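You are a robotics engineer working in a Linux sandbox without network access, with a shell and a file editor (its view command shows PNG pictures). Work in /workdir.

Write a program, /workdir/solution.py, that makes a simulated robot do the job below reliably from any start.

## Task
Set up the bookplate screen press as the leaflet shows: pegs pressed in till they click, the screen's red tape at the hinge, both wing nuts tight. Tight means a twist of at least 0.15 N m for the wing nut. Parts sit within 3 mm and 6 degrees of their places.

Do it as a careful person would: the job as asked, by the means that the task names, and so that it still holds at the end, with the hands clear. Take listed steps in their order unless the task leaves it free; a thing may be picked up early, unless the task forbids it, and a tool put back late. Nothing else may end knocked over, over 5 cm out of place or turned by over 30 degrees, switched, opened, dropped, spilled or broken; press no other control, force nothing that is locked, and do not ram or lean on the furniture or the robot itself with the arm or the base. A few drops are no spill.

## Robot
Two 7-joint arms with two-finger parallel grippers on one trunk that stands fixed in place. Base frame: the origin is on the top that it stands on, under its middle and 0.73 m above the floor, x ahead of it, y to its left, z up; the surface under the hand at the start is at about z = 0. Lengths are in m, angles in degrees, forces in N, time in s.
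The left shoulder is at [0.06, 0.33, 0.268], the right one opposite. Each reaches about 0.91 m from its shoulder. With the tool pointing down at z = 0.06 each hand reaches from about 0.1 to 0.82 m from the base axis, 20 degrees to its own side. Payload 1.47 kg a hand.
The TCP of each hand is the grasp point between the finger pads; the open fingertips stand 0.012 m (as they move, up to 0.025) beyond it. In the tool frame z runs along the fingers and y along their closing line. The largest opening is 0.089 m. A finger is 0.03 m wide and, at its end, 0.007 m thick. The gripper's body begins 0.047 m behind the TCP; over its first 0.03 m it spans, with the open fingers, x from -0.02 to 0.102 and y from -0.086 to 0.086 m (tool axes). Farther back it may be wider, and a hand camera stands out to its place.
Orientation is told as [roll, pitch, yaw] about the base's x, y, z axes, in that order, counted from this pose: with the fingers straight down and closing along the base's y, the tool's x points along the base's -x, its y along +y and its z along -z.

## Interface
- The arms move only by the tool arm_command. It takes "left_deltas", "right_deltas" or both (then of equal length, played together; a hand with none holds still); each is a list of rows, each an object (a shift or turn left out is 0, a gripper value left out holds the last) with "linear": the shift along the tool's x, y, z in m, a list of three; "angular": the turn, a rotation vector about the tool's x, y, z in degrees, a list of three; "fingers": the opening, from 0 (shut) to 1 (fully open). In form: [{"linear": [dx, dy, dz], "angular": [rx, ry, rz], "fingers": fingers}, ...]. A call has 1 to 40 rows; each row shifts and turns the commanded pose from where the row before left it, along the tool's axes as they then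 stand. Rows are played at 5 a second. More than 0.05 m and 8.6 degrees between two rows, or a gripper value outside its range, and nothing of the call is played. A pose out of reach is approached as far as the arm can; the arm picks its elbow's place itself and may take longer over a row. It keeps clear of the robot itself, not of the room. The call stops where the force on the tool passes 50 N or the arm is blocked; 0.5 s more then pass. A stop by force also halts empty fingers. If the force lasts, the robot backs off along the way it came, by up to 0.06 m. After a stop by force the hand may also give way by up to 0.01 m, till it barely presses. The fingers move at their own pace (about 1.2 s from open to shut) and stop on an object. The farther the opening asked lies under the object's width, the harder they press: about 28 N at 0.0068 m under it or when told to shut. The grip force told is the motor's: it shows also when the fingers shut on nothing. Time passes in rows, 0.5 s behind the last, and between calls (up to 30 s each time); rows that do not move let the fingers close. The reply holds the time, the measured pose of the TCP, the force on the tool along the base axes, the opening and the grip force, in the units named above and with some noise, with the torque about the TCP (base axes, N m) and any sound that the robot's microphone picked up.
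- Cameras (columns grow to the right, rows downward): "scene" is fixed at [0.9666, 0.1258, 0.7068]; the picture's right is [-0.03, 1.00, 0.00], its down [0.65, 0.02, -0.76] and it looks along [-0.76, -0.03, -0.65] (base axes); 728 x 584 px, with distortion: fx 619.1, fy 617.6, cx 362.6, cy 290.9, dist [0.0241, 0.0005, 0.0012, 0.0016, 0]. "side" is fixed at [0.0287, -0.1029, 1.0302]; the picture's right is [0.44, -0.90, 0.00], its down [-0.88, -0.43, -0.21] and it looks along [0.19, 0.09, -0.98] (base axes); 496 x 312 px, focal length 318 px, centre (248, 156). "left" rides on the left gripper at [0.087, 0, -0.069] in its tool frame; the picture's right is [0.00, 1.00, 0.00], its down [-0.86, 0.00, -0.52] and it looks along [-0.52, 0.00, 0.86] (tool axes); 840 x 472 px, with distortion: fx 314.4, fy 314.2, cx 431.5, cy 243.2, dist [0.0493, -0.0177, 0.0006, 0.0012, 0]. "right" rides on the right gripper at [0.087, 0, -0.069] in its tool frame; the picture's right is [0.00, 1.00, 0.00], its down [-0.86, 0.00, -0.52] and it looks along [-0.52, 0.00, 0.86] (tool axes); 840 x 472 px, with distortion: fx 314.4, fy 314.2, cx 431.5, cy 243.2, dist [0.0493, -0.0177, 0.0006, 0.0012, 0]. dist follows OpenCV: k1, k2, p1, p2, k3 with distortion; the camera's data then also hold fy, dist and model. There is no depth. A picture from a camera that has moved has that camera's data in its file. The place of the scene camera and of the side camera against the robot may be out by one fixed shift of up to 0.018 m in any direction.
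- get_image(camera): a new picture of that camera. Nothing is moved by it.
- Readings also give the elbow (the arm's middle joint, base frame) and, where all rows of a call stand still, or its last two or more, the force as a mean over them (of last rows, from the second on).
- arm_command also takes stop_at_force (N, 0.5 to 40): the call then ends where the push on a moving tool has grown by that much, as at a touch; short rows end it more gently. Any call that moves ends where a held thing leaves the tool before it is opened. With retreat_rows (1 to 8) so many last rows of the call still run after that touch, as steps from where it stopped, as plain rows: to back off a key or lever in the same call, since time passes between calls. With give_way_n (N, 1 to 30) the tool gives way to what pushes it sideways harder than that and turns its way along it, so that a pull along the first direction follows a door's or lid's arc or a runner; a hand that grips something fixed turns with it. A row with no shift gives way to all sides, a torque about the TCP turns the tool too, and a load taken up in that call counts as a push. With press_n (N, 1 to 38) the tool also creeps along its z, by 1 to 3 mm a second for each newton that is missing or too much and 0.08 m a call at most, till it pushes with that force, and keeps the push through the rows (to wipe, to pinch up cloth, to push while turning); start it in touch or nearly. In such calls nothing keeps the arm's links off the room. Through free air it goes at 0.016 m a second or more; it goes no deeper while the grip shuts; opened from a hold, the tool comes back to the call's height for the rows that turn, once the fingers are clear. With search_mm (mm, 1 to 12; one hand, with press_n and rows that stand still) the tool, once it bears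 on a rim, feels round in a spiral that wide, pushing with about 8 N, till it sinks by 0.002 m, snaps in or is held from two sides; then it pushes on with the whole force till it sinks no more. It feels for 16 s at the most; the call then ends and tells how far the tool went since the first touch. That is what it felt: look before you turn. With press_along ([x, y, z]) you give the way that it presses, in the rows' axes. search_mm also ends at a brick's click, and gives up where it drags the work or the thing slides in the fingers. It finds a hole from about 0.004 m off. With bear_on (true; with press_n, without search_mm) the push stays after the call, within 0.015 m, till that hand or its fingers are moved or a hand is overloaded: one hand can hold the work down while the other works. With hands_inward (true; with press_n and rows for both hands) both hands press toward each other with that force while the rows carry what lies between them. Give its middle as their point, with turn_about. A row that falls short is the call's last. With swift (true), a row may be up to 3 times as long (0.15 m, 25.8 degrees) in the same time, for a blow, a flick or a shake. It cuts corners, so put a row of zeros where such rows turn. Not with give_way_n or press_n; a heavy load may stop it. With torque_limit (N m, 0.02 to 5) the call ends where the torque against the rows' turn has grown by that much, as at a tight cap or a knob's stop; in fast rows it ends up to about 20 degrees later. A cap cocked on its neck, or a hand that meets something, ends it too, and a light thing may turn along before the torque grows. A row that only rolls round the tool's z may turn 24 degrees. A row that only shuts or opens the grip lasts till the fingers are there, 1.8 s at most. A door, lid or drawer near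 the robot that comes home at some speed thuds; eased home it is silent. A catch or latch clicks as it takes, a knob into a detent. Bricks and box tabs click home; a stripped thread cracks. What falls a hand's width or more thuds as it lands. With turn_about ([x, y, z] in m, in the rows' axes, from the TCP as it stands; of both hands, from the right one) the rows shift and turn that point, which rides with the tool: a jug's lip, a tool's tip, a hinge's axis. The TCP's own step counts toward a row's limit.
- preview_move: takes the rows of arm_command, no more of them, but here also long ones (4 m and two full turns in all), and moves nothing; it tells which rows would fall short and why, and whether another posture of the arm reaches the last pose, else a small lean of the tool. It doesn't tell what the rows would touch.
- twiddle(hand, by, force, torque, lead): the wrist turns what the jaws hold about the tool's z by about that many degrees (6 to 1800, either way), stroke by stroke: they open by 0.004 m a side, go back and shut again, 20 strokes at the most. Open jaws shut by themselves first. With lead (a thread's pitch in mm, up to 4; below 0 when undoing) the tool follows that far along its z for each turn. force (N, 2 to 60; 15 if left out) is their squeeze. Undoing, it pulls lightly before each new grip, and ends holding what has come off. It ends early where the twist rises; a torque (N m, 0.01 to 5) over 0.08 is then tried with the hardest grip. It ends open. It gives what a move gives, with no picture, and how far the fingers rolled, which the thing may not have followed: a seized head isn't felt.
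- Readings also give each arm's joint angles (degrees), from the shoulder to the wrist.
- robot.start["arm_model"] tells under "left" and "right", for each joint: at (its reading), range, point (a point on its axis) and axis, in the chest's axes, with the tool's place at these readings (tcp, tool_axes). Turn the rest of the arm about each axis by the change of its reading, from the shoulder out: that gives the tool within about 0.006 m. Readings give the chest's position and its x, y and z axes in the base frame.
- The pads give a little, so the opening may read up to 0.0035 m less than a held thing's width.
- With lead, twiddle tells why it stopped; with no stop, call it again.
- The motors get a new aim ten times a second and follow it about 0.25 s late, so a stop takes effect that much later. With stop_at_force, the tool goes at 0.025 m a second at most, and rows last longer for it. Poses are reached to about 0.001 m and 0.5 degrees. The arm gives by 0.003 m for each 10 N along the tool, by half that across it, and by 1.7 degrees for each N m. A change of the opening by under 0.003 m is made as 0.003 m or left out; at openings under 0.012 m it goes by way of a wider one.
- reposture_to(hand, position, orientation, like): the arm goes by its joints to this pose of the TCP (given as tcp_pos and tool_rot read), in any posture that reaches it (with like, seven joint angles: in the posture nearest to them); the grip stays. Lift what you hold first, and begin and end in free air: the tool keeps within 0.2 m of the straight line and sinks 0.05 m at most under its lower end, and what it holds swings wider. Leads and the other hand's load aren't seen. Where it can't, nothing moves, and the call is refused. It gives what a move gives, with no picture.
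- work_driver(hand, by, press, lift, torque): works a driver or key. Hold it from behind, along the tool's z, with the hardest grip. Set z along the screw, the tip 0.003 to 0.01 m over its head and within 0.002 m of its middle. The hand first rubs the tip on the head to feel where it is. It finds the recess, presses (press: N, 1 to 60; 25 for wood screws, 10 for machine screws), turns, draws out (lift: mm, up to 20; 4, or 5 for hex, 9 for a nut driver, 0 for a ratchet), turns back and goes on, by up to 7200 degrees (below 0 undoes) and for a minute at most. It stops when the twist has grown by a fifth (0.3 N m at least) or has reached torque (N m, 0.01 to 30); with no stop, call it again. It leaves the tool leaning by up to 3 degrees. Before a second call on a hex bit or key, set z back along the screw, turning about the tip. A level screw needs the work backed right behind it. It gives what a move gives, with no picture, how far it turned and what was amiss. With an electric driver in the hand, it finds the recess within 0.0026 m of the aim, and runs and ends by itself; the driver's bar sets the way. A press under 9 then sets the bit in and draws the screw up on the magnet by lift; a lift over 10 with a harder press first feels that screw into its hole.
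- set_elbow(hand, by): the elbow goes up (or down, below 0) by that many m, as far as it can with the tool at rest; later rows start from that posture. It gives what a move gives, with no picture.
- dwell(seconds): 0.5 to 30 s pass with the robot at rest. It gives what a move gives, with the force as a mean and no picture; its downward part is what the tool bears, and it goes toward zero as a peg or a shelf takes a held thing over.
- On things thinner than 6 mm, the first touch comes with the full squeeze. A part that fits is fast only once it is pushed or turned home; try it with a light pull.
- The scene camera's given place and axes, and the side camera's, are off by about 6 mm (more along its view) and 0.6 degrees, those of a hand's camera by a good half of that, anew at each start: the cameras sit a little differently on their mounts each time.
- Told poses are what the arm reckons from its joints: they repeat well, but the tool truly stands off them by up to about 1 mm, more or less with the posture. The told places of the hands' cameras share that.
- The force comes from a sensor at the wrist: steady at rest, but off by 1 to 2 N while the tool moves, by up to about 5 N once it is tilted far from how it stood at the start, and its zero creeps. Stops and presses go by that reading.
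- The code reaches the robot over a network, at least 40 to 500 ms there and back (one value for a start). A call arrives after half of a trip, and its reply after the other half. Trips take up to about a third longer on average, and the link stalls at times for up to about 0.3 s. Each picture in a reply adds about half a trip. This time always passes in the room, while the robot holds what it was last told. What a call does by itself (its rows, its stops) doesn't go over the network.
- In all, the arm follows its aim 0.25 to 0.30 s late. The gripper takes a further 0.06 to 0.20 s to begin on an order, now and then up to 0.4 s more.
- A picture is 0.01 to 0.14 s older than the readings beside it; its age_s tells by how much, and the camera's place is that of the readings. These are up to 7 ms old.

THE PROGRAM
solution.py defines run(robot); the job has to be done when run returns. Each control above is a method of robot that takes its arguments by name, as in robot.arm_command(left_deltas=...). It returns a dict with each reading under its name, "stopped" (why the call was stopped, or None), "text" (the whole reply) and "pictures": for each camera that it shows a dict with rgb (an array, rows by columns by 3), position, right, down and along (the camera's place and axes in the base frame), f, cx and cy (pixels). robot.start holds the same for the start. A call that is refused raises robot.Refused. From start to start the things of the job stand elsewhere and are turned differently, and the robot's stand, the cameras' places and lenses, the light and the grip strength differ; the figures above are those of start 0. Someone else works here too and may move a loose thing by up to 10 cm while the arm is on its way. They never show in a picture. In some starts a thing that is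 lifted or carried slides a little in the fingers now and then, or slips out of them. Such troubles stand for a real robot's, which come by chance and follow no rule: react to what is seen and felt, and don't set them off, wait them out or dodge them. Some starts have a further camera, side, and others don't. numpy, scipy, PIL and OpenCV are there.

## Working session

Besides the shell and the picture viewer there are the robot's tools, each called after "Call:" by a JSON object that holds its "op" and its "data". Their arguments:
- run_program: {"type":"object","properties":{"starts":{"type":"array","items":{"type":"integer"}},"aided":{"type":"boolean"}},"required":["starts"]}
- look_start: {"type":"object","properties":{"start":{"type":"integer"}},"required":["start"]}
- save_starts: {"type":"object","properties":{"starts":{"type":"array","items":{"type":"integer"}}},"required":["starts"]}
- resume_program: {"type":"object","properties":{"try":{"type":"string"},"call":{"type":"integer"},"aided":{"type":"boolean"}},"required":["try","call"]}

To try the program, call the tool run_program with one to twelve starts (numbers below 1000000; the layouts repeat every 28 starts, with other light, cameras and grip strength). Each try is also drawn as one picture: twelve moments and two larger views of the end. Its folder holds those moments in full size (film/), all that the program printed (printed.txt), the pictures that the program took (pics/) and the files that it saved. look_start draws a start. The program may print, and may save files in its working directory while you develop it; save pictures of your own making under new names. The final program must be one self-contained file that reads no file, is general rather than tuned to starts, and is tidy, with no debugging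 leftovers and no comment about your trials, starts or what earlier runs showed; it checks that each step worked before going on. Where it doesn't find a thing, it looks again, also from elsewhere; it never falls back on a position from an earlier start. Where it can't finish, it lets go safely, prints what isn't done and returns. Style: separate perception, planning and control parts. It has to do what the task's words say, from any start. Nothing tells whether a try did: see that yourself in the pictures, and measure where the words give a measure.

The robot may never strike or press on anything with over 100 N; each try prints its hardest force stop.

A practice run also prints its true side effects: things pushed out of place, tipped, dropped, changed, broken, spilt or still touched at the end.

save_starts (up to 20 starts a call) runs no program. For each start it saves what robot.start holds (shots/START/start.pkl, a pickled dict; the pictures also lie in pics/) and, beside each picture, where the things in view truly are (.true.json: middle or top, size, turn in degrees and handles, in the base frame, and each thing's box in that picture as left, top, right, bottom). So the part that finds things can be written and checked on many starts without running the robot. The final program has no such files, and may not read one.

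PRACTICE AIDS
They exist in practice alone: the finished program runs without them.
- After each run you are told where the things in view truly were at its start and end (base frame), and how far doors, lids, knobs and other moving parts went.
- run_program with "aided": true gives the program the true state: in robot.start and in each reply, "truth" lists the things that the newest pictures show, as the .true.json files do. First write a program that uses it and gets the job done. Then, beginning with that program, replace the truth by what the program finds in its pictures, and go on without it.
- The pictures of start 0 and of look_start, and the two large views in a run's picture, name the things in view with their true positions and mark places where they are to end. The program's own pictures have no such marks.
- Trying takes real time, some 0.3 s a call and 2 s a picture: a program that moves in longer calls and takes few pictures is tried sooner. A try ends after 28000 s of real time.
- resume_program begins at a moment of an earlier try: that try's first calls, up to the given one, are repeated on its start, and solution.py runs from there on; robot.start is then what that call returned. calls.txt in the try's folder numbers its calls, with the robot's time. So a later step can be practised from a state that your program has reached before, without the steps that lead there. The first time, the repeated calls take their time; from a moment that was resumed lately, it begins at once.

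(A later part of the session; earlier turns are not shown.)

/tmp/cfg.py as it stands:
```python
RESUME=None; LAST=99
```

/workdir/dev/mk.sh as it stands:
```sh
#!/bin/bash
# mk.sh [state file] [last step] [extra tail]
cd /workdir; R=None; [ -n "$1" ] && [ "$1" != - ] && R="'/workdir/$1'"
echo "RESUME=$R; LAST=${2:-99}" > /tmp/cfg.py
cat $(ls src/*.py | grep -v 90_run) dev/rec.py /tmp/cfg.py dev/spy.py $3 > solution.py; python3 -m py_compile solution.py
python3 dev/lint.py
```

```bash
cd /workdir && cat src/24_bench.py
```

```text
BOARD_CLARITY = 0.25


def locate_leaflet(views, board):
    """The leaflet's pose, from the border of its pale face against the table."""
    def contrast(poses, inner, outer):
        total = np.zeros(len(poses))
        points = np.array([transform(pose @ LEAFLET_LEAN, np.r_[inner, outer]) for pose in poses])
        for view in views:
            pale, free = (view.sample(mask, points).reshape(len(poses), 2, -1)
                          for mask in (view.paints["steel"], view.free))
            total += ((pale[:, 0] - pale[:, 1]) * free.min(1)).sum(1)
        return poses[total.argmax()]

    def lower_edge(z):
        return box([0], range(-120, 121, 10), [z])

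    def side_edges(y):
        return box([0], (-y, y), range(5, 120, 6))

    half = LEAFLET_HALF_WIDTH / MM
    pose = contrast([board @ at(x) @ turn("z", yaw) for x in range(40, 110) for yaw in range(-5, 6)],
                    lower_edge(3), lower_edge(-2))
    return contrast([pose @ at(y=y) for y in range(-130, 131)],
                    side_edges(half - 3), side_edges(half + 3))


@dataclass(eq=False)
class Thing:
    """A thing, where it was last seen, how clearly, in which views and on what level.

    A part on the press has a seat and is fast once it needs no more pressing or turning; its pose
    is in the board's frame. The visits count how often a camera was sent to make sure of it.
    """
    kind: Kind
    pose: np.ndarray
    score: float = 0.0
    views: list = ()
    floor: float = 0.0
    seat: np.ndarray = None
    fast: bool = False
    visits: int = 0

    @property
    def height(self):
        """How far it stands above its seat."""
        return self.pose[2, 3] - self.seat[2, 3]

    @property
    def middle(self):
        return transform(self.pose, self.kind.shape.middle)

    @property
    def sure(self):
        """Whether it showed too clearly to be something else."""
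        return self.score > self.kind.clarity + 0.37

    @property
    def roll(self):
        """How far a wing nut on its side has rolled toward one wing."""
        lying = self.kind is NUT and slant(self.pose) > 60
        return float(np.degrees(np.arctan(self.pose[2, 0] / self.pose[2, 1]))) if lying else 0.0

    @property
    def level_pose(self):
        return self.pose @ turn("z", -self.roll)

    @property
    def blocks(self):
        return self.kind.shape.blocks(self.pose)

    def overlaps(self, other):
        """Whether two things take the same room, so that one of them must be a mistake."""
        sizes = self.kind.shape.radius, other.kind.shape.radius
        alike = bool(self.kind.seats) == bool(other.kind.seats)
        return alike and max(sizes) < 2.5 * min(sizes) and (
            np.linalg.norm((self.middle - other.middle)[:2]) < 0.6 * max(sizes))


def fit_resting(kind, sight, views, span, others, floor=0.0, keep=4):
    """The best fit of a thing that rests or leans on a line of sight, given by two points."""
    guesses = []
    for rest in kind.rests:
        middle = transform(shift(z=floor) @ rest, kind.shape.middle)
        place = sight[0] + (sight[1] - sight[0]) * (middle - sight[0])[2] / (sight[1] - sight[0])[2]
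        period = kind.period if slant(rest) < 1 else 360
        guesses += [shift(*place) @ turn("z", yaw) @ shift(*-middle) @ shift(z=floor) @ rest
                    for yaw in range(0, max(1, period - 9), 10)]
    middles = np.array([transform(pose, kind.shape.middle) for pose in guesses])
    depths = np.min([block.distance(middles) for block in others], axis=0)
    guesses = [pose for pose, depth in zip(guesses, depths) if depth > min(0, depths.max() - MM)]
    fitter = Fitter(kind.shape, guesses[0], views, others, span)
    return fitter.loosen(fitter.search(guesses, kind.spreads, keep=keep), 0.12)


def fit_closely(thing, sight, views, others):
    """The best fit near a known thing, with each of its rests tried by itself."""
    kind = thing.kind
    return max((fit_resting(replace(kind, rests=[rest]), sight, views,
                            0.4 * kind.shape.radius + 4 * MM, others, thing.floor, keep=2)
                for rest in kind.rests), key=lambda fit: fit.score)


def fit_load(views, load, height_known=False):
    """Where a held part is in the tool frame now; it may have slid or swung between the pads.

    The hand's own camera does not tell a shift along the line of sight, so the part is taken to
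    have slid downward unless its height is known from a touch.
    """
    tool = views[0].tool
    pose = tool @ load.pose
    axes = (turn("z", heading(tool, 1) - 90) @ turn("x", np.degrees(np.arcsin(tool[2, 1]))))[:3, :3]
    spreads = (2, 1, 0.2, 0.5, 3, 0.5) if height_known else (0.5, 1, 2, 0.5, 3, 0.5)
    fitter = Fitter(load.kind.shape, pose, [view.carried_to(tool) for view in views])
    fit = fitter.refine(pose, np.minimum(spreads, (2, 1, 2, 0.5, 0.7, 0.5)), axes)
    along = np.clip(transform(load.pose, load.kind.shape.middle)[0], -11 * MM, 11 * MM)
    grip = tool @ shift(along, 0, finger_reach(load.width) - 5 * MM)
    slides = (np.outer(np.arange(-6, 7, 1.5), axes[:, 0]) if height_known
              else np.outer(np.arange(-10.5, 4, 1.5), UP))
    guesses = [shift(*slide * MM) @ grip @ turn("y", swing) @ invert(grip) @ pose
               for slide in slides for swing in range(-30, 31, 6)]

    def belief(fit):
        return fit.score - min(0.2, 0.015 * gap(fit.pose, pose)[1])

    slid = fitter.refine(max(map(fitter.judge, guesses), key=belief).pose, spreads, axes)
    return invert(tool) @ (slid if belief(slid) > belief(fit) + 0.05 else fit).pose


def fit_offered(views, kind, pose):
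    """Where a part is that one hand holds out, from views of both hands."""
    fitter = Fitter(kind.shape, pose, views, span=6 * MM)
    fit = fitter.refine(pose, (1, 1, 1, 2, 2, 2), reach=4)
    found = fitter.search([pose], (3, 3, 3, 5, 5, 5), views[-1].pose[:3, :3])
    return (found if found.score > fit.score + 0.08 else fit).pose


class Bench:
    """What is known of the press, of the things round it and of the room.

    Till the board is found, the leaflet and the wall cover all the places where they may stand.
    """
    SEARCH_ORDER = [SCREEN, PLATEN, JAW, YELLOW_PEG, BLACK_PEG, RACK, JAW_REST, SPACER, NUT,
                    SQUEEGEE]
    BROAD = BOARD, PLATEN.shape, SCREEN.shape, RACK.shape, JAW_REST.shape

    def __init__(self, free_to_y):
        self.board, self.loose, self.fitted, self.fallen = None, [], [], set()
        self.leaflet = leaflet_blocks(shift(0.46), 0.5)
        self.walls = [Block.around(shift(0.37, free_to_y), box((0, 600), (-400, 0), (0, 900)))]

    def set_board(self, board):
        """Lays out the room round the board, which stands at the same place in it at first."""
        self.board, self.table = board, board
        self.leaflet = leaflet_blocks(board @ at(55), 0.29)
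        self.walls = [Block.around(board, box((-40, 600), (-1000, -600), (0, 900))),
                      Block.around(board, box((270, 600), (-900, 900), (0, 900)))]
        grid = transform(board, level_grid((-0.15, 0, 0), 0.6, 25 * MM)).reshape(-1, 3)
        self.grid = grid[self.inset(grid) > 0]
        self.seen = np.zeros(len(self.grid))

    def inset(self, points):
        """How far some points lie inside the table's edge."""
        local = transform(invert(self.table), points)[:, :2]
        return np.minimum(local - TABLE_TOP.min(0)[:2], TABLE_TOP.max(0)[:2] - local).min(1)

    def fitted_blocks(self, but=None):
        return [block for part in self.fitted if part is not but
                for block in part.kind.shape.blocks(self.board @ part.pose)]

    def press_blocks(self, but=None):
        return [] if self.board is None else BOARD.blocks(self.board) + self.fitted_blocks(but)

    def loose_blocks(self, but=None):
        return [block for thing in self.loose if thing is not but for block in thing.blocks]

    def blocks(self, but=None):
        """Everything that stands on the table."""
        return MAST + self.leaflet + self.press_blocks(but) + self.loose_blocks(but)

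    def bodies(self, broad):
        """Shapes and poses of the known things on which another may come to lie, or of the rest."""
        bodies = [(BOARD, self.board), *((thing.kind.shape, thing.pose) for thing in self.loose),
                  *((part.kind.shape, self.board @ part.pose) for part in self.fitted)]
        return [(shape, pose) for shape, pose in bodies if (shape in self.BROAD) == broad]

    def body_blocks(self, broad):
        return [block for shape, pose in self.bodies(broad) for block in shape.blocks(pose)]

    def floors(self, points):
        """The height at which a small thing would lie over each of some points."""
        return np.max([block.top(points) for block in self.body_blocks(True)], axis=0)

    @property
    def spots(self):
        """Where a small thing would be over each point of the grid."""
        return self.grid + np.outer(self.floors(self.grid) + 8 * MM, UP)

    def known(self, kind):
        return [thing for thing in self.loose if thing.kind is kind]

    def part_in(self, seat):
        return next((part for part in self.fitted if part.seat is seat), None)

    def missing(self, kind):
        """How many things of a kind are neither on the press nor surely known to lie somewhere."""
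        counted = self.fitted + [thing for thing in self.loose if thing.sure]
        return max(0, max(1, len(kind.seats)) - sum(thing.kind is kind for thing in counted))

    def doubt(self, place):
        """Marks the surroundings of a place as wanting a new look."""
        away = np.linalg.norm((self.grid - place)[:, :2], axis=1)
        self.seen = np.where(away < 0.16, np.minimum(self.seen, 6 * (away - 0.16)), self.seen)

    def lose(self, kind, place):
        """Notes that a thing fell near a place; it may now lie on top of others."""
        self.fallen.add(kind)
        self.doubt(place)

    def next_to_see(self, reachable):
        """The middle of the patch that most wants a look; it then counts as tried."""
        spots = self.spots
        bare = np.min([block.distance(spots) for block in self.blocks() + self.walls], 0) > 0
        want = np.exp(-2 * self.seen) * bare * reachable(self.grid)
        near = np.linalg.norm(self.grid[:, None, :2] - self.grid[:, :2], axis=2) < 0.08
        best = ((near @ want) * np.sqrt(want)).argmax()
        self.seen += 0.3 * near[best]
        return spots[best]

    def measure_board(self, views, blocks=()):
        """The board's pose as the arm that took some close views reckons it there, or None."""
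        fitter = Fitter(BOARD, self.board, views, [*self.fitted_blocks(), *self.loose_blocks(),
                                                   *blocks], span=25 * MM)
        spreads = (2, 2, 0.7, 0.15, 0.15, 0.7)
        fit = max((fitter.refine(self.board, spreads, reach=reach) for reach in (3, 8)),
                  key=lambda fit: fit.edge)
        if fit.edge < BOARD_CLARITY + 0.15:
            moved = fitter.search([shift(*step) @ self.board @ turn("z", yaw) for yaw in (-6, 0, 6)
                                   for step in level_grid(np.zeros(3), 0.1, 0.05).reshape(-1, 3)],
                                  (5, 5, 0.7, 0.15, 0.15, 3))
            fit = max(fit, replace(moved, edge=moved.edge - 0.2), key=lambda fit: fit.edge)
        if fit.edge < BOARD_CLARITY:
            return None
        self.board = shift(*fit.pose[:2, 3]) @ turn("z", heading(fit.pose))
        return fit.pose

    def inspect(self, part, view):
        """Measures a part that was set into its seat; tells whether it is there."""
        kind, seat, board = part.kind, part.seat, self.measure_board([view])
        if board is None:
            return False
        fitter = Fitter(kind.shape, board @ seat, [view], self.blocks(but=part))
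        turns = range(0, 180, 10) if kind is NUT else [0]
        guesses = [board @ seat @ shift(z=height) @ turn("z", yaw)
                   for height in np.arange(0, kind.play + MM, 1.5 * MM) for yaw in turns]
        best = sorted(map(fitter.judge, guesses), key=lambda fit: -fit.score)[:3]
        fit = max((fitter.refine(guess.pose, (0.5, 0.5, 1.5, 1, 1, 3), reach=2.5) for guess in best),
                  key=lambda fit: fit.score)
        if not kind.play:
            fit = fitter.loosen(fit, 0.06)
        off = invert(board @ seat) @ fit.pose
        askew = slant(off) if kind is NUT or kind.period == ROUND else gap(np.eye(4), off)[1]
        if (fit.edge < kind.clarity or not fit.convinces(kind, expected=True) or askew > 5.5
                or np.linalg.norm(off[:2, 3]) > 2.8 * MM
                or not -3 * MM < off[2, 3] < (3 * MM if part.fast else kind.rims[0])):
            return False
        part.pose = seat @ off
        if part.fast:
            part.pose = shift(z=-part.height) @ part.pose
        return True

    def unclaimed(self, view, kind, but=None):
        """A view in which no known thing of a kind can be taken for another one."""
        poses = [self.board @ part.pose for part in self.fitted if part.kind is kind]
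        poses += [thing.pose for thing in self.known(kind) if thing.sure and thing is not but]
        blocks = [block for pose in poses for block in kind.shape.blocks(pose)]
        return view.without(blocks) if blocks else view

    def remeasure(self, thing, view):
        """Measures a thing anew in a close view; tells whether it is still there."""
        kind, others = thing.kind, self.blocks(but=thing)
        view = self.unclaimed(view, kind, but=thing)
        single = Fitter(kind.shape, thing.pose, [view], others)
        sight, views = (view.eye, thing.middle), [view, *thing.views]
        known = Fitter(kind.shape, thing.pose, views, others).refine(thing.pose, kind.spreads)
        found = fit_closely(thing, sight, views, others)
        joint = found if found.score > known.score + 0.04 else known
        fit = single.refine(joint.pose, np.minimum(kind.spreads, (2, 2, 0.5, 2, 2, 4)))
        alone = fit_closely(thing, sight, [view], others) if thing.views else found
        if alone.score > fit.score + 0.15:
            fit, views = alone, [view]
        agrees = np.linalg.norm(transform(fit.pose, kind.shape.middle) - thing.middle) < 4 * MM
        lenient = replace(kind, clarity=min(kind.clarity, 0.45))
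        if not fit.convinces(lenient if agrees and thing.sure else kind, expected=True):
            self.forget(thing)
            return False
        thing.pose, thing.views = fit.pose, views[:2]
        thing.score = max(fit.merit, agrees * thing.score)
        return True

    def forget(self, thing):
        self.loose.remove(thing)
        self.doubt(thing.middle)

    def review(self, view):
        """Checks the things that a view should show; then looks for missing ones."""
        for thing in list(self.loose):
            kind, distance = thing.kind, np.linalg.norm(view.eye - thing.middle)
            if view.shows(thing.middle[None])[0] and distance < 0.4:
                fitter = Fitter(kind.shape, thing.pose, [view], self.blocks(but=thing))
                fit = fitter.refine(thing.pose, kind.spreads, reach=5)
                if fit.share > 0.7 and fit.clarity < 0.75 * kind.clarity:
                    self.forget(thing)
                elif fit.share > 0.7 and distance < 0.26 and not thing.sure:
                    self.remeasure(thing, view)
        self.discover([view])

    def discover(self, views):
        """Looks in some views for all the things that are missing."""
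        for atop, by_colour, kind in itertools.product((False, True), (True, False),
                                                       self.SEARCH_ORDER):
            if self.missing(kind) and (kind in self.fallen or not atop):
                self._discover(kind, views, [seed for view in views
                                             for seed in self._seeds(kind, view, by_colour, atop)])
            unsure = [thing for thing in self.known(kind) if not thing.sure]
            for thing in sorted(unsure, key=lambda thing: -thing.score)[2 * self.missing(kind):]:
                self.loose.remove(thing)
        for view in views:
            closeness = np.minimum(1, (0.27 / np.linalg.norm(self.grid - view.eye, axis=1)) ** 2)
            self.seen += closeness * view.shows(self.spots, self.blocks() + view.robot)

    def _discover(self, kind, views, seeds):
        radius, blocks, found = kind.shape.radius, self.blocks(), []
        for _, misfit, place, floor, view in sorted(seeds, key=lambda seed: seed[0])[:12]:
            if all(np.linalg.norm((thing.middle - place)[:2]) > radius or thing.score < 1
                   for thing in found):
                witnesses = sorted((v for v in views if v is not view and v.shows(place[None])[0]),
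                                   key=lambda v: np.linalg.norm(v.eye - place))[:1]
                witnesses = [self.unclaimed(witness, kind) for witness in (view, *witnesses)]
                fit = fit_resting(kind, (view.eye, place), witnesses,
                                  (0.4 + misfit) * radius + 2 * MM, blocks, floor)
                thing = Thing(kind, fit.pose, fit.merit, witnesses, floor)
                if (fit.convinces(kind) and fit.merit > kind.clarity + 0.05
                        and self.inset([thing.middle]) > 6 * MM
                        and all(block.distance(thing.middle) > 6 * MM for block in view.robot)):
                    found.append(thing)
        for thing in sorted(found, key=lambda thing: -thing.score):
            rivals = [other for other in self.loose if other.overlaps(thing)]
            if self.missing(kind) and all(other.score < thing.score for other in rivals):
                self.loose = [other for other in self.loose if other not in rivals] + [thing]

    def _unexplained(self, kind, view, by_colour, atop):
        """The mask of a kind's colour, or of all edges, where no known thing explains them.

        It covers either the open table or the tops of the broad things.
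        """
        def cover(blocks, grow):
            return view.cover([block.corners for block in blocks], grow)

        mask = view.paints[kind.paint] if by_colour else np.linalg.norm(view.edges, axis=2) > 0.5
        mask = (np.uint8(mask) & np.uint8(view.free) & view.cover([transform(self.table, TABLE_TOP)])
                & (1 - cover(MAST + self.leaflet + view.robot + self.body_blocks(False), 3)))
        if not atop:
            stands = [thing for thing in self.loose if by_colour and kind.seats
                      and not thing.kind.seats]
            return mask & (1 - cover(self.press_blocks() + [
                block for thing in self.loose if thing not in stands for block in thing.blocks], 3))
        for shape, pose in () if by_colour else self.bodies(True):
            mask &= 1 - Sketch(view, shape, pose).strokes()
        return mask & cover(self.body_blocks(True), 3 + int(kind.shape.radius / MM))

    def _seeds(self, kind, view, by_colour, atop):
        """The unexplained patches of about the right size: rank, misfit, place and floor of each."""
        mask = cv2.morphologyEx(self._unexplained(kind, view, by_colour, atop), cv2.MORPH_CLOSE,
                                disc(3))
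        radius = kind.shape.radius
        height = transform(kind.rests[-1 if atop else 0], kind.shape.middle)[2]
        for contour in cv2.findContours(mask, cv2.RETR_LIST, cv2.CHAIN_APPROX_SIMPLE)[0]:
            if len(contour) > 3:
                rim = np.float32(view.ground(contour.astype(float), height)[:, :2])
                middle, sides, _ = cv2.minAreaRect(rim)
                size = np.hypot(*sides) / (2 * radius)
                if 0.4 < size < 1.9 + 0.4 * atop and min(sides) > 0.15 * radius:
                    place = np.r_[middle, height]
                    floor = self._floor_along(view.eye, place, radius) if atop else 0.0
                    nearer = floor / (view.eye[2] - height)
                    place, misfit = place + nearer * (view.eye - place), abs(size * (1 - nearer) - 1)
                    if (distance := np.linalg.norm(view.eye - place)) < 0.62:
                        yield distance + 0.2 * misfit, misfit, place, floor, view

    def _floor_along(self, eye, place, radius):
        """The level on which a thing lies that is seen from an eye as if at a place on the table."""
        levels = np.arange(60, -1, -2) * MM
        middles = place + np.outer(levels / (eye - place)[2], eye - place)
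        footprint = level_grid(np.zeros(3), 0.4 * radius, 0.4 * radius).reshape(-1, 1, 3)
        floors = self.floors((middles + footprint).reshape(-1, 3)).reshape(len(footprint), -1)
        floors = np.median(floors, axis=0)
        first = np.argmax(floors > levels - MM)
        return min(floors[first], levels[first] + 2 * MM)
```

```bash
cd /workdir && cp -r src old/src_ctx10a && cat dev/inject.py && dev/mk.sh - 99 dev/inject.py
```

```text
# practice only: opens the fingers during some carries, to exercise the recovery code
def more_spies(robot,wrap,tr):
    if RESUME: return
    seed=int(robot.start['pictures']['left']['rgb'].sum())%100000; rng=np.random.default_rng(seed)
    names=['yellow peg 2','black peg 1','platen','screen','jaw 1','jaw 2','spacer 1','spacer 2','wing nut 1','wing nut 2','squeegee']
    todo=set(rng.choice(names,3,replace=False)); sweep,hop=Hand.sweep,Hand._hop; S={'n':-1}
    def new_sweep(h,way,goal):
        S['n']=-1
        if h.load and robot.tag in todo:
            n=sum(int(Router.swing(a,b)/Hand.HOP)+1 for a,b in zip(way,way[1:])); S['n']=int(rng.choice([1,n,n,max(1,n-1),int(rng.integers(1,n+1))])); todo.discard(robot.tag)
        return sweep(h,way,goal)
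    def new_hop(h,*a):
        hop(h,*a); S['n']-=1
        if S['n']==0 and h.load:
            robot.note('INJECT',h.load.kind.name,h.pose[:3,3]*1e3); h.grip(h.opening+8*MM); h.grip(0)
            dump_state(JOB,robot,f"{KK-1}d"); robot.note('STATE',f"{KK-1}d",'call',robot.n); h.check_load()
    Hand.sweep,Hand._hop=new_sweep,new_hop
undefined self in top
undefined points in top
undefined enters in top
undefined leaves in top
no attribute part.tolist 2024
```

Call:
{"op": "run_program", "data": {"starts": [236,237,238,239,240,241,242,243,244,245,246,247], "aided": true}}

```text
start 236: the program ran to its end; ended at 557 s after 315 calls; force stops 0; side effects: none; picture: runs/039_start236/film.png
truly, at the start (base frame, m): teal platen middle [0.34, 0.504, 0.006], turned -114.0 degrees; bookplate screen middle [0.406, 0.259, 0.01], turned -92.0 degrees; red clamp jaw middle [0.16, 0.016, 0.005], turned -71.0 degrees; white spacer middle [0.207, -0.328, 0.005], turned -108.0 degrees; red clamp jaw middle [0.198, 0.148, 0.005], turned -163.0 degrees; white spacer middle [0.47, -0.124, 0.005], turned 8.0 degrees; small squeegee middle [0.523, -0.251, 0.026], turned 84.0 degrees; yellow register peg middle [0.335, -0.139, 0.016], turned -94.0 degrees; yellow register peg middle [0.331, -0.183, 0.016], turned -94.0 degrees; yellow register peg middle [0.328, -0.227, 0.016], turned -94.0 degrees; black rest peg middle [0.166, -0.169, 0.008], turned 87.0 degrees; black rest peg middle [0.12, -0.096, 0.008], turned -99.0 degrees; wing nut middle [0.518, -0.111, 0.01], turned -66.0 degrees; wing nut middle [0.498, -0.198, 0.007], turned 142.0 degrees; hinge bar middle [0.427, 0.03, 0.034], turned to -0.0 degrees (shut 0.0, open 70.0); screen press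 board middle [0.356, 0.02, 0.02], turned -90.0 degrees
truly, at the end (base frame, m): teal platen middle [0.34, 0.504, 0.006], turned -114.0 degrees; bookplate screen middle [0.406, 0.259, 0.01], turned -92.0 degrees; red clamp jaw middle [0.16, 0.016, 0.005], turned -71.0 degrees; red clamp jaw middle [0.198, 0.148, 0.005], turned -163.0 degrees; white spacer middle [0.47, -0.124, 0.005], turned 8.0 degrees; small squeegee middle [0.523, -0.251, 0.026], turned 84.0 degrees; yellow register peg middle [0.368, 0.0, 0.027], turned -79.0 degrees; yellow register peg middle [0.331, -0.183, 0.016], turned -94.0 degrees; yellow register peg middle [0.372, 0.055, 0.022], turned 86.0 degrees; black rest peg middle [0.166, -0.169, 0.008], turned 87.0 degrees; black rest peg middle [0.12, -0.096, 0.008], turned -99.0 degrees; wing nut middle [0.518, -0.111, 0.01], turned -66.0 degrees; wing nut middle [0.498, -0.198, 0.007], turned 142.0 degrees; jaw rest middle [0.257, 0.25, 0.013], turned -90.0 degrees; peg rack middle [0.322, -0.206, 0.011], turned -94.0 degrees
truly, parts that move: hinge bar turns from 0 (shut) to 70 (open) degrees: -0 at the start, -0 to -0 on the way, -0 at the end
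The yellow peg slipped out of the fingers over its place.
yellow peg 2: the yellow peg did not show clearly
yellow peg 2: the yellow peg did not show clearly
yellow peg 2: the yellow peg did not show clearly
yellow peg 2: the yellow peg did not show clearly
yellow peg 2: the yellow peg did not show clearly
yellow peg 2: the yellow peg did not show clearly
yellow peg 2: the yellow peg did not show clearly
yellow peg 2: the yellow peg did not show clearly
yellow peg 2: the yellow peg did not show clearly
yellow peg 2: the yellow peg did not show clearly
yellow peg 2: the yellow peg did not show clearly
yellow peg 2: the fingers did not close on the yellow peg
GAVE UP yellow peg 2
real 554s cpu 43s

start 237: the program ran to its end; ended at 1624 s after 1187 calls; force stops 0; side effects: none; picture: runs/039_start237/film.png
truly, at the start (base frame, m): teal platen middle [0.09, 0.466, 0.006], turned 151.0 degrees; bookplate screen middle [0.347, 0.432, 0.01], turned -79.0 degrees; red clamp jaw middle [0.232, 0.57, 0.005], turned -11.0 degrees; white spacer middle [0.528, -0.147, 0.005], turned 118.0 degrees; red clamp jaw middle [0.295, 0.614, 0.005], turned -156.0 degrees; white spacer middle [0.411, -0.124, 0.005], turned -1.0 degrees; small squeegee middle [0.493, -0.136, 0.01], turned -54.0 degrees; yellow register peg middle [0.273, -0.019, 0.016], turned -98.0 degrees; yellow register peg middle [0.266, -0.062, 0.016], turned -98.0 degrees; yellow register peg middle [0.26, -0.106, 0.016], turned -98.0 degrees; black rest peg middle [0.114, 0.03, 0.008], turned 8.0 degrees; black rest peg middle [0.072, -0.043, 0.008], turned 83.0 degrees; wing nut middle [0.41, 0.003, 0.007], turned 46.0 degrees; wing nut middle [0.421, -0.066, 0.007], turned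 -161.0 degrees; hinge bar middle [0.377, 0.18, 0.034], turned to -0.0 degrees (shut 0.0, open 70.0); leaflet middle [0.569, 0.16, 0.133], turned -89.0 degrees
truly, at the end (base frame, m): teal platen middle [0.285, 0.18, 0.026], turned -90.0 degrees; bookplate screen middle [0.283, 0.181, 0.044], turned -90.0 degrees; red clamp jaw middle [0.369, 0.125, 0.048], turned -92.0 degrees; white spacer middle [0.374, 0.125, 0.067], turned -30.0 degrees; red clamp jaw middle [0.369, 0.235, 0.048], turned -91.0 degrees; white spacer middle [0.375, 0.235, 0.067], turned -25.0 degrees; small squeegee middle [0.275, 0.069, 0.046], turned -90.0 degrees; black rest peg middle [0.22, 0.248, 0.022], turned -87.0 degrees; black rest peg middle [0.22, 0.112, 0.022], turned 125.0 degrees; wing nut middle [0.375, 0.235, 0.081], turned 15.0 degrees; wing nut middle [0.375, 0.125, 0.081], turned -158.0 degrees; jaw rest middle [0.207, 0.4, 0.013], turned -90.0 degrees; screen press board middle [0.306, 0.17, 0.02], turned -90.0 degrees; hinge bar middle [0.376, 0.18, 0.034], turned to 0.2 degrees (shut 0.0, open 70.0)
truly, parts that move: hinge bar turns from 0 (shut) to 70 (open) degrees: -0 at the start, -0 to 0.2 on the way, 0.2 at the end
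The yellow peg slipped out of the fingers over its place.
The screen slipped out of the fingers over its place.
wing nut 1: the wing nut slipped out of the fingers
real 1896s cpu 100s

start 238: the program ran to its end; ended at 595 s after 390 calls; force stops 0; side effects: none; picture: runs/039_start238/film.png
truly, at the start (base frame, m): teal platen middle [0.359, 0.576, 0.006], turned -45.0 degrees; bookplate screen middle [0.395, 0.398, 0.01], turned -97.0 degrees; red clamp jaw middle [0.196, 0.495, 0.005], turned 85.0 degrees; white spacer middle [0.529, -0.162, 0.005], turned -17.0 degrees; red clamp jaw middle [0.157, 0.285, 0.005], turned 155.0 degrees; white spacer middle [0.411, -0.184, 0.005], turned -147.0 degrees; small squeegee middle [0.263, -0.191, 0.026], turned -81.0 degrees; yellow register peg middle [0.295, 0.013, 0.016], turned -92.0 degrees; yellow register peg middle [0.293, -0.031, 0.016], turned -92.0 degrees; yellow register peg middle [0.292, -0.075, 0.016], turned -92.0 degrees; black rest peg middle [0.159, 0.041, 0.008], turned 20.0 degrees; black rest peg middle [0.246, -0.051, 0.016], turned -92.0 degrees; wing nut middle [0.443, 0.017, 0.007], turned 3.0 degrees; wing nut middle [0.451, -0.093, 0.007], turned -161.0 degrees; hinge bar middle [0.427, 0.18, 0.034], turned to -0.0 degrees (shut 0.0, open 70.0); peg rack middle [0.284, -0.055, 0.011], turned -92.0 degrees
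truly, at the end (base frame, m): teal platen middle [0.359, 0.576, 0.006], turned -45.0 degrees; bookplate screen middle [0.395, 0.398, 0.01], turned -97.0 degrees; red clamp jaw middle [0.196, 0.495, 0.005], turned 85.0 degrees; white spacer middle [0.529, -0.162, 0.005], turned -17.0 degrees; red clamp jaw middle [0.157, 0.285, 0.005], turned 155.0 degrees; small squeegee middle [0.263, -0.191, 0.026], turned -81.0 degrees; yellow register peg middle [0.335, 0.234, 0.023], turned -179.0 degrees; yellow register peg middle [0.372, 0.155, 0.022], turned 88.0 degrees; yellow register peg middle [0.372, 0.205, 0.022], turned 90.0 degrees; black rest peg middle [0.159, 0.041, 0.008], turned 20.0 degrees; black rest peg middle [0.27, 0.261, 0.028], turned -179.0 degrees; wing nut middle [0.443, 0.017, 0.007], turned 3.0 degrees; wing nut middle [0.451, -0.093, 0.007], turned -161.0 degrees; jaw rest middle [0.257, 0.4, 0.013], turned -90.0 degrees
truly, parts that move: hinge bar turns from 0 (shut) to 70 (open) degrees: -0 at the start, -0 to -0 on the way, -0 at the end
The black peg slipped out of the fingers over its place.
black peg 1: the black peg did not show clearly
black peg 1: the black peg did not show clearly
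black peg 1: the black peg did not show clearly
black peg 1: the black peg did not show clearly
black peg 1: the black peg did not show clearly
black peg 1: the black peg did not show clearly
black peg 1: the black peg did not show clearly
black peg 1: the black peg did not show clearly
black peg 1: the black peg did not show clearly
black peg 1: the black peg did not show clearly
black peg 1: the black peg did not show clearly
black peg 1: the black peg did not show clearly
GAVE UP black peg 1
real 622s cpu 51s

start 239: the program ran to its end; ended at 1294 s after 947 calls; force stops 0; side effects: none; picture: runs/039_start239/film.png
truly, at the start (base frame, m): teal platen middle [0.131, 0.221, 0.006], turned -6.0 degrees; bookplate screen middle [0.434, 0.25, 0.01], turned -10.0 degrees; red clamp jaw middle [0.227, 0.344, 0.005], turned 172.0 degrees; white spacer middle [0.408, -0.264, 0.005], turned -19.0 degrees; red clamp jaw middle [0.155, -0.065, 0.005], turned 163.0 degrees; white spacer middle [0.518, -0.322, 0.005], turned -52.0 degrees; small squeegee middle [0.488, -0.431, 0.026], turned -101.0 degrees; yellow register peg middle [0.314, -0.249, 0.016], turned -84.0 degrees; yellow register peg middle [0.319, -0.293, 0.016], turned -84.0 degrees; yellow register peg middle [0.323, -0.337, 0.016], turned -84.0 degrees; black rest peg middle [0.133, -0.14, 0.008], turned 100.0 degrees; black rest peg middle [0.177, -0.199, 0.008], turned -64.0 degrees; wing nut middle [0.483, -0.268, 0.007], turned -19.0 degrees; wing nut middle [0.48, -0.371, 0.007], turned 54.0 degrees; hinge bar middle [0.427, -0.07, 0.034], turned to -0.0 degrees (shut 0.0, open 70.0); screen press board middle [0.356, -0.08, 0.02], turned -90.0 degrees
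truly, at the end (base frame, m): teal platen middle [0.335, -0.07, 0.026], turned -90.0 degrees; bookplate screen middle [0.335, -0.07, 0.045], turned -90.0 degrees; red clamp jaw middle [0.419, -0.126, 0.048], turned -89.0 degrees; white spacer middle [0.425, -0.126, 0.067], turned 62.0 degrees; red clamp jaw middle [0.42, -0.015, 0.048], turned -90.0 degrees; white spacer middle [0.425, -0.016, 0.067], turned -103.0 degrees; small squeegee middle [0.325, -0.179, 0.046], turned -90.0 degrees; wing nut middle [0.425, -0.015, 0.081], turned 49.0 degrees; wing nut middle [0.425, -0.125, 0.081], turned -157.0 degrees; peg rack middle [0.313, -0.318, 0.011], turned -84.0 degrees; jaw rest middle [0.257, 0.15, 0.013], turned -90.0 degrees
truly, parts that move: hinge bar turns from 0 (shut) to 70 (open) degrees: -0 at the start, -0 to 0.2 on the way, 0.2 at the end
The jaw slipped out of the fingers over its place.
The spacer slipped out of the fingers over its place.
wing nut 2: the wing nut slipped out of the fingers
real 1569s cpu 80s

start 240: the program ran to its end; ended at 1539 s after 1072 calls; force stops 1, the hardest at 50 N; side effects: none; picture: runs/039_start240/film.png
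truly, at the start (base frame, m): teal platen middle [0.271, 0.549, 0.006], turned -10.0 degrees; bookplate screen middle [0.505, 0.485, 0.01], turned 68.0 degrees; red clamp jaw middle [0.156, 0.219, 0.005], turned -170.0 degrees; white spacer middle [0.474, -0.131, 0.005], turned -150.0 degrees; red clamp jaw middle [0.178, 0.495, 0.005], turned -4.0 degrees; white spacer middle [0.5, 0.131, 0.005], turned -147.0 degrees; small squeegee middle [0.14, 0.105, 0.026], turned 128.0 degrees; yellow register peg middle [0.322, -0.065, 0.016], turned -104.0 degrees; yellow register peg middle [0.312, -0.108, 0.016], turned -104.0 degrees; yellow register peg middle [0.301, -0.15, 0.016], turned -104.0 degrees; black rest peg middle [0.176, -0.076, 0.008], turned 168.0 degrees; black rest peg middle [0.262, -0.118, 0.016], turned -104.0 degrees; wing nut middle [0.481, -0.054, 0.007], turned 34.0 degrees; wing nut middle [0.443, -0.176, 0.01], turned -75.0 degrees; hinge bar middle [0.427, 0.13, 0.034], turned to -0.0 degrees (shut 0.0, open 70.0); peg rack middle [0.298, -0.129, 0.011], turned -104.0 degrees
truly, at the end (base frame, m): teal platen middle [0.335, 0.129, 0.026], turned -90.0 degrees; bookplate screen middle [0.334, 0.13, 0.045], turned -90.0 degrees; red clamp jaw middle [0.419, 0.074, 0.049], turned -91.0 degrees; white spacer middle [0.424, 0.074, 0.067], turned 130.0 degrees; red clamp jaw middle [0.419, 0.185, 0.049], turned -92.0 degrees; white spacer middle [0.425, 0.185, 0.067], turned -159.0 degrees; small squeegee middle [0.325, 0.02, 0.046], turned 89.0 degrees; black rest peg middle [0.27, 0.062, 0.023], turned 103.0 degrees; black rest peg middle [0.27, 0.198, 0.022], turned -57.0 degrees; wing nut middle [0.425, 0.075, 0.082], turned 46.0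 degrees; wing nut middle [0.425, 0.185, 0.082], turned -104.0 degrees; jaw rest middle [0.257, 0.35, 0.013], turned -90.0 degrees
truly, parts that move: hinge bar turns from 0 (shut) to 70 (open) degrees: -0 at the start, -0 to 0.5 on the way, 0.5 at the end
yellow peg 2: the yellow peg slipped out of the fingers
yellow peg 3: the fingers did not close on the yellow peg
yellow peg 3: the yellow peg is not in its place
The spacer slipped out of the fingers over its place.
The wing nut slipped out of the fingers over its place.
real 1850s cpu 87s

start 241: the program ran to its end; ended at 1777 s after 1049 calls; force stops 0; side effects: none; picture: runs/039_start241/film.png
truly, at the start (base frame, m): teal platen middle [0.268, 0.568, 0.006], turned 83.0 degrees; bookplate screen middle [0.387, 0.366, 0.01], turned -95.0 degrees; red clamp jaw middle [0.164, 0.433, 0.005], turned -126.0 degrees; white spacer middle [0.332, -0.247, 0.005], turned 1.0 degrees; red clamp jaw middle [0.39, 0.567, 0.005], turned 167.0 degrees; white spacer middle [0.159, -0.146, 0.005], turned -126.0 degrees; small squeegee middle [0.129, 0.057, 0.026], turned 142.0 degrees; yellow register peg middle [0.297, -0.047, 0.016], turned -92.0 degrees; yellow register peg middle [0.296, -0.091, 0.016], turned -92.0 degrees; yellow register peg middle [0.407, -0.191, 0.007], turned -152.0 degrees; black rest peg middle [0.251, -0.068, 0.016], turned -92.0 degrees; black rest peg middle [0.249, -0.112, 0.016], turned -92.0 degrees; wing nut middle [0.483, -0.086, 0.01], turned -81.0 degrees; wing nut middle [0.519, -0.179, 0.007], turned -91.0 degrees; hinge bar middle [0.427, 0.13, 0.034], turned to -0.0 degrees (shut 0.0, open 70.0); peg rack middle [0.287, -0.115, 0.011], turned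 -92.0 degrees
truly, at the end (base frame, m): teal platen middle [0.334, 0.13, 0.026], turned -90.0 degrees; bookplate screen middle [0.334, 0.131, 0.045], turned -90.0 degrees; red clamp jaw middle [0.42, 0.075, 0.048], turned -90.0 degrees; white spacer middle [0.424, 0.186, 0.067], turned -6.0 degrees; red clamp jaw middle [0.419, 0.187, 0.048], turned -93.0 degrees; white spacer middle [0.424, 0.075, 0.067], turned -93.0 degrees; small squeegee middle [0.326, 0.02, 0.046], turned 90.0 degrees; yellow register peg middle [0.334, 0.184, 0.022], turned -88.0 degrees; wing nut middle [0.424, 0.186, 0.081], turned -147.0 degrees; wing nut middle [0.425, 0.076, 0.081], turned 32.0 degrees; jaw rest middle [0.257, 0.35, 0.013], turned -90.0 degrees
truly, parts that move: hinge bar turns from 0 (shut) to 70 (open) degrees: -0 at the start, -0 to 0.3 on the way, 0.2 at the end
The platen slipped out of the fingers over its place.
The jaw slipped out of the fingers over its place.
jaw 2: the right hand did not reach its goal
clearing the right hand: the right hand did not reach its goal
clearing the right hand: the right hand did not reach its goal
clearing the right hand: the right hand did not reach its goal
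spacer 2: the spacer slipped out of the fingers
spacer 2: the left hand did not reach its goal
spacer 2: the left hand did not reach its goal
real 2076s cpu 86s

start 242: the program ran to its end; ended at 1347 s after 1083 calls; force stops 0; side effects: none; picture: runs/039_start242/film.png
truly, at the start (base frame, m): teal platen middle [0.324, 0.461, 0.006], turned -10.0 degrees; bookplate screen middle [0.407, 0.264, 0.01], turned -87.0 degrees; red clamp jaw middle [0.193, 0.108, 0.005], turned 130.0 degrees; white spacer middle [0.495, -0.247, 0.005], turned -53.0 degrees; red clamp jaw middle [0.234, 0.377, 0.005], turned 138.0 degrees; small squeegee middle [0.279, -0.38, 0.026], turned -140.0 degrees; yellow register peg middle [0.323, -0.144, 0.016], turned -91.0 degrees; yellow register peg middle [0.322, -0.188, 0.016], turned -91.0 degrees; yellow register peg middle [0.321, -0.232, 0.016], turned -91.0 degrees; black rest peg middle [0.178, -0.183, 0.008], turned 128.0 degrees; black rest peg middle [0.07, -0.159, 0.008], turned 44.0 degrees; wing nut middle [0.473, -0.141, 0.007], turned -158.0 degrees; wing nut middle [0.43, -0.216, 0.007], turned -67.0 degrees; hinge bar middle [0.427, 0.03, 0.034], turned to -0.0 degrees (shut 0.0, open 70.0); screen press board middle [0.356, 0.02, 0.02], turned -90.0 degrees; leaflet middle [0.626, 0.027, 0.133], turned -88.0 degrees
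truly, at the end (base frame, m): teal platen middle [0.335, 0.03, 0.026], turned -90.0 degrees; bookplate screen middle [0.335, 0.03, 0.045], turned -90.0 degrees; red clamp jaw middle [0.42, -0.025, 0.048], turned -91.0 degrees; red clamp jaw middle [0.421, 0.086, 0.048], turned -93.0 degrees; white spacer middle [0.425, -0.025, 0.067], turned -45.0 degrees; small squeegee middle [0.324, -0.081, 0.046], turned -90.0 degrees; black rest peg middle [0.27, 0.098, 0.023], turned -87.0 degrees; black rest peg middle [0.27, -0.038, 0.023], turned -163.0 degrees; wing nut middle [0.425, -0.025, 0.081], turned 22.0 degrees; wing nut middle [0.425, 0.085, 0.081], turned -119.0 degrees; peg rack middle [0.313, -0.212, 0.011], turned -91.0 degrees
truly, parts that move: hinge bar turns from 0 (shut) to 70 (open) degrees: -0 at the start, -0 to 0.3 on the way, 0.3 at the end
black peg 1: the black peg slipped out of the fingers
The platen slipped out of the fingers over its place.
screen: the screen slipped out of the fingers
real 1655s cpu 79s

start 243: the program ran to its end; ended at 1882 s after 1115 calls; force stops 0; side effects: none; picture: runs/039_start243/film.png
truly, at the start (base frame, m): teal platen middle [0.149, 0.449, 0.006], turned -92.0 degrees; bookplate screen middle [0.402, 0.403, 0.01], turned -90.0 degrees; red clamp jaw middle [0.193, 0.266, 0.005], turned 125.0 degrees; white spacer middle [0.164, -0.242, 0.005], turned -40.0 degrees; red clamp jaw middle [0.357, 0.585, 0.005], turned -166.0 degrees; white spacer middle [0.493, 0.018, 0.005], turned -42.0 degrees; small squeegee middle [0.173, 0.071, 0.026], turned -78.0 degrees; yellow register peg middle [0.362, -0.006, 0.016], turned -86.0 degrees; yellow register peg middle [0.365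, -0.05, 0.016], turned -86.0 degrees; yellow register peg middle [0.368, -0.094, 0.016], turned -86.0 degrees; black rest peg middle [0.098, 0.0, 0.008], turned -109.0 degrees; black rest peg middle [0.241, 0.0, 0.008], turned 31.0 degrees; wing nut middle [0.45, -0.005, 0.007], turned 174.0 degrees; wing nut middle [0.465, -0.138, 0.007], turned -106.0 degrees; hinge bar middle [0.427, 0.18, 0.034], turned to -0.0 degrees (shut 0.0, open 70.0); screen press board middle [0.356, 0.17, 0.02], turned -90.0 degrees
truly, at the end (base frame, m): bookplate screen middle [0.335, 0.18, 0.045], turned -90.0 degrees; red clamp jaw middle [0.418, 0.125, 0.048], turned -93.0 degrees; white spacer middle [0.424, 0.124, 0.067], turned -114.0 degrees; red clamp jaw middle [0.419, 0.235, 0.048], turned -94.0 degrees; white spacer middle [0.425, 0.234, 0.067], turned 115.0 degrees; small squeegee middle [0.324, 0.07, 0.046], turned -91.0 degrees; black rest peg middle [0.27, 0.248, 0.022], turned 153.0 degrees; wing nut middle [0.425, 0.124, 0.081], turned -114.0 degrees; wing nut middle [0.425, 0.234, 0.081], turned -143.0 degrees; jaw rest middle [0.257, 0.4, 0.013], turned -90.0 degrees
truly, parts that move: hinge bar turns from 0 (shut) to 70 (open) degrees: -0 at the start, -0 to 0.3 on the way, 0.3 at the end
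black peg 1: the black peg slipped out of the fingers
platen: the platen slipped out of the fingers
The squeegee slipped out of the fingers over its place.
real 2280s cpu 105s

start 244: the program ran to its end; ended at 2048 s after 1259 calls; force stops 0; side effects: none; picture: runs/039_start244/film.png
truly, at the start (base frame, m): teal platen middle [0.189, 0.564, 0.006], turned 148.0 degrees; bookplate screen middle [0.403, 0.384, 0.01], turned -83.0 degrees; red clamp jaw middle [0.256, 0.379, 0.02], turned -54.0 degrees; white spacer middle [0.352, -0.246, 0.005], turned 140.0 degrees; red clamp jaw middle [0.498, 0.103, 0.005], turned -12.0 degrees; white spacer middle [0.533, -0.261, 0.005], turned 107.0 degrees; small squeegee middle [0.374, -0.111, 0.026], turned -124.0 degrees; yellow register peg middle [0.253, -0.061, 0.016], turned -90.0 degrees; yellow register peg middle [0.253, -0.105, 0.016], turned -90.0 degrees; yellow register peg middle [0.276, -0.266, 0.007], turned -145.0 degrees; black rest peg middle [0.207, -0.083, 0.016], turned -90.0 degrees; black rest peg middle [0.207, -0.127, 0.016], turned -90.0 degrees; wing nut middle [0.466, -0.085, 0.007], turned -49.0 degrees; wing nut middle [0.478, -0.212, 0.007], turned -110.0 degrees; hinge bar middle [0.427, 0.13, 0.034], turned to -0.0 degrees (shut 0.0, open 70.0); screen press board middle [0.356, 0.12, 0.02], turned -90.0 degrees
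truly, at the end (base frame, m): bookplate screen middle [0.335, 0.131, 0.044], turned -90.0 degrees; red clamp jaw middle [0.419, 0.187, 0.048], turned -93.0 degrees; white spacer middle [0.424, 0.187, 0.067], turned -71.0 degrees; red clamp jaw middle [0.419, 0.077, 0.048], turned -92.0 degrees; white spacer middle [0.425, 0.076, 0.067], turned -178.0 degrees; small squeegee middle [0.325, 0.021, 0.046], turned 90.0 degrees; wing nut middle [0.425, 0.076, 0.081], turned -3.0 degrees; wing nut middle [0.424, 0.186, 0.081], turned -129.0 degrees; jaw rest middle [0.243, 0.377, 0.013], turned -84.0 degrees
truly, parts that move: hinge bar turns from 0 (shut) to 70 (open) degrees: -0 at the start, -0 to 0.2 on the way, 0.1 at the end
The platen slipped out of the fingers over its place.
The jaw slipped out of the fingers over its place.
spacer 1: the right hand did not reach its goal
The spacer slipped out of the fingers over its place.
real 2431s cpu 131s

start 245: the program ran to its end; ended at 2028 s after 1509 calls; force stops 0; side effects: none; picture: runs/039_start245/film.png
truly, at the start (base frame, m): teal platen middle [0.325, 0.264, 0.006], turned -165.0 degrees; bookplate screen middle [0.404, 0.065, 0.01], turned 95.0 degrees; red clamp jaw middle [0.102, -0.064, 0.005], turned 10.0 degrees; white spacer middle [0.193, -0.305, 0.005], turned 14.0 degrees; red clamp jaw middle [0.188, -0.064, 0.005], turned -97.0 degrees; white spacer middle [0.431, -0.605, 0.005], turned 75.0 degrees; small squeegee middle [0.369, -0.427, 0.026], turned 174.0 degrees; yellow register peg middle [0.44, -0.329, 0.007], turned -64.0 degrees; yellow register peg middle [0.296, -0.417, 0.016], turned -90.0 degrees; yellow register peg middle [0.296, -0.461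, 0.016], turned -90.0 degrees; black rest peg middle [0.25, -0.395, 0.016], turned -90.0 degrees; black rest peg middle [0.25, -0.439, 0.016], turned -90.0 degrees; wing nut middle [0.453, -0.379, 0.007], turned -45.0 degrees; wing nut middle [0.551, -0.406, 0.007], turned -41.0 degrees; leaflet middle [0.612, -0.141, 0.133], turned -89.0 degrees; hinge bar middle [0.427, -0.17, 0.034], turned to -0.0 degrees (shut 0.0, open 70.0)
truly, at the end (base frame, m): teal platen middle [0.335, -0.17, 0.026], turned -90.0 degrees; bookplate screen middle [0.335, -0.17, 0.044], turned -90.0 degrees; red clamp jaw middle [0.419, -0.225, 0.048], turned -92.0 degrees; white spacer middle [0.424, -0.114, 0.067], turned 88.0 degrees; red clamp jaw middle [0.42, -0.114, 0.048], turned -92.0 degrees; white spacer middle [0.424, -0.225, 0.067], turned -87.0 degrees; small squeegee middle [0.324, -0.28, 0.046], turned 90.0 degrees; black rest peg middle [0.27, -0.238, 0.022], turned -86.0 degrees; wing nut middle [0.425, -0.115, 0.081], turned -167.0 degrees; wing nut middle [0.425, -0.225, 0.081], turned -94.0 degrees; peg rack middle [0.289, -0.44, 0.011], turned -90.0 degrees; screen press board middle [0.356, -0.18, 0.02], turned -90.0 degrees
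truly, parts that move: hinge bar turns from 0 (shut) to 70 (open) degrees: -0 at the start, -0 to 0.2 on the way, 0.2 at the end
The screen slipped out of the fingers over its place.
screen: the screen is not in its place
The screen slipped out of the fingers over its place.
screen: the screen is not in its place
The jaw slipped out of the fingers over its place.
jaw 2: the left hand did not reach its goal
jaw 2: the left hand did not reach its goal
jaw 2: the left hand did not reach its goal
jaw 2: the left hand did not reach its goal
spacer 1: the spacer slipped out of the fingers
wing nut 1: the wing nut slipped out of the fingers
squeegee: the squeegee did not go into its place
real 2765s cpu 157s

start 246: the program ran to its end; ended at 1396 s after 1073 calls; force stops 0; side effects: none; picture: runs/039_start246/film.png
truly, at the start (base frame, m): teal platen middle [0.237, 0.501, 0.006], turned 27.0 degrees; bookplate screen middle [0.414, 0.336, 0.01], turned -3.0 degrees; red clamp jaw middle [0.186, 0.185, 0.005], turned 88.0 degrees; white spacer middle [0.201, 0.1, 0.005], turned 99.0 degrees; red clamp jaw middle [0.138, 0.238, 0.005], turned -18.0 degrees; white spacer middle [0.131, -0.031, 0.005], turned 165.0 degrees; small squeegee middle [0.49, -0.174, 0.026], turned 84.0 degrees; yellow register peg middle [0.305, -0.059, 0.016], turned -90.0 degrees; yellow register peg middle [0.305, -0.103, 0.016], turned -90.0 degrees; yellow register peg middle [0.305, -0.147, 0.016], turned -90.0 degrees; black rest peg middle [0.196, 0.021, 0.008], turned -91.0 degrees; black rest peg middle [0.092, -0.095, 0.008], turned -82.0 degrees; wing nut middle [0.41, -0.102, 0.007], turned -75.0 degrees; wing nut middle [0.516, -0.073, 0.007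], turned 29.0 degrees; hinge bar middle [0.427, 0.13, 0.034], turned to -0.0 degrees (shut 0.0, open 70.0); peg rack middle [0.297, -0.127, 0.011], turned -90.0 degrees
truly, at the end (base frame, m): teal platen middle [0.334, 0.13, 0.026], turned 90.0 degrees; bookplate screen middle [0.335, 0.13, 0.045], turned -90.0 degrees; red clamp jaw middle [0.421, 0.186, 0.048], turned -94.0 degrees; white spacer middle [0.424, 0.184, 0.067], turned -74.0 degrees; red clamp jaw middle [0.42, 0.075, 0.048], turned -94.0 degrees; white spacer middle [0.425, 0.075, 0.067], turned -140.0 degrees; small squeegee middle [0.324, 0.02, 0.046], turned 90.0 degrees; black rest peg middle [0.27, 0.198, 0.022], turned 132.0 degrees; wing nut middle [0.425, 0.184, 0.081], turned -115.0 degrees; wing nut middle [0.424, 0.074, 0.081], turned -33.0 degrees; jaw rest middle [0.257, 0.35, 0.013], turned -90.0 degrees
truly, parts that move: hinge bar turns from 0 (shut) to 70 (open) degrees: -0 at the start, -0 to 0.3 on the way, 0.3 at the end
The screen slipped out of the fingers over its place.
screen: the screen is not in its place
jaw 1: the right hand did not reach its goal
The jaw slipped out of the fingers over its place.
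real 1772s cpu 95s

start 247: the program ran to its end; ended at 1236 s after 935 calls; force stops 0; side effects: none; picture: runs/039_start247/film.png
truly, at the start (base frame, m): teal platen middle [0.425, 0.314, 0.006], turned 32.0 degrees; bookplate screen middle [0.402, 0.153, 0.01], turned -99.0 degrees; red clamp jaw middle [0.17, -0.009, 0.005], turned -174.0 degrees; white spacer middle [0.17, -0.208, 0.005], turned -133.0 degrees; red clamp jaw middle [0.094, 0.112, 0.005], turned -174.0 degrees; white spacer middle [0.186, -0.306, 0.005], turned -11.0 degrees; small squeegee middle [0.432, -0.221, 0.026], turned -89.0 degrees; yellow register peg middle [0.317, -0.288, 0.016], turned -88.0 degrees; yellow register peg middle [0.319, -0.331, 0.016], turned -88.0 degrees; yellow register peg middle [0.32, -0.375, 0.016], turned -88.0 degrees; black rest peg middle [0.272, -0.311, 0.016], turned -88.0 degrees; black rest peg middle [0.132, -0.403, 0.008], turned -35.0 degrees; wing nut middle [0.43, -0.265, 0.007], turned -64.0 degrees; wing nut middle [0.498, -0.36, 0.01], turned -63.0 degrees; leaflet middle [0.631, -0.062, 0.133], turned -89.0 degrees; hinge bar middle [0.427, -0.07, 0.034], turned to -0.0 degrees (shut 0.0, open 70.0)
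truly, at the end (base frame, m): teal platen middle [0.335, -0.07, 0.026], turned -90.0 degrees; bookplate screen middle [0.334, -0.07, 0.045], turned -90.0 degrees; red clamp jaw middle [0.419, -0.014, 0.048], turned -94.0 degrees; white spacer middle [0.425, -0.016, 0.067], turned -147.0 degrees; red clamp jaw middle [0.419, -0.125, 0.048], turned -93.0 degrees; white spacer middle [0.424, -0.126, 0.067], turned -136.0 degrees; small squeegee middle [0.325, -0.18, 0.046], turned -90.0 degrees; yellow register peg middle [0.372, -0.045, 0.022], turned 92.0 degrees; black rest peg middle [0.27, -0.002, 0.023], turned -84.0 degrees; black rest peg middle [0.269, -0.138, 0.022], turned 19.0 degrees; wing nut middle [0.425, -0.126, 0.081], turned -27.0 degrees; wing nut middle [0.425, -0.016, 0.081], turned 52.0 degrees; peg rack middle [0.312, -0.356, 0.011], turned -88.0 degrees; jaw rest middle [0.257, 0.15, 0.013], turned -90.0 degrees
truly, parts that move: hinge bar turns from 0 (shut) to 70 (open) degrees: -0 at the start, -0 to 0.7 on the way, 0.3 at the end
The platen slipped out of the fingers over its place.
The jaw slipped out of the fingers over its place.
The squeegee slipped out of the fingers over its place.
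real 1647s cpu 71s
```

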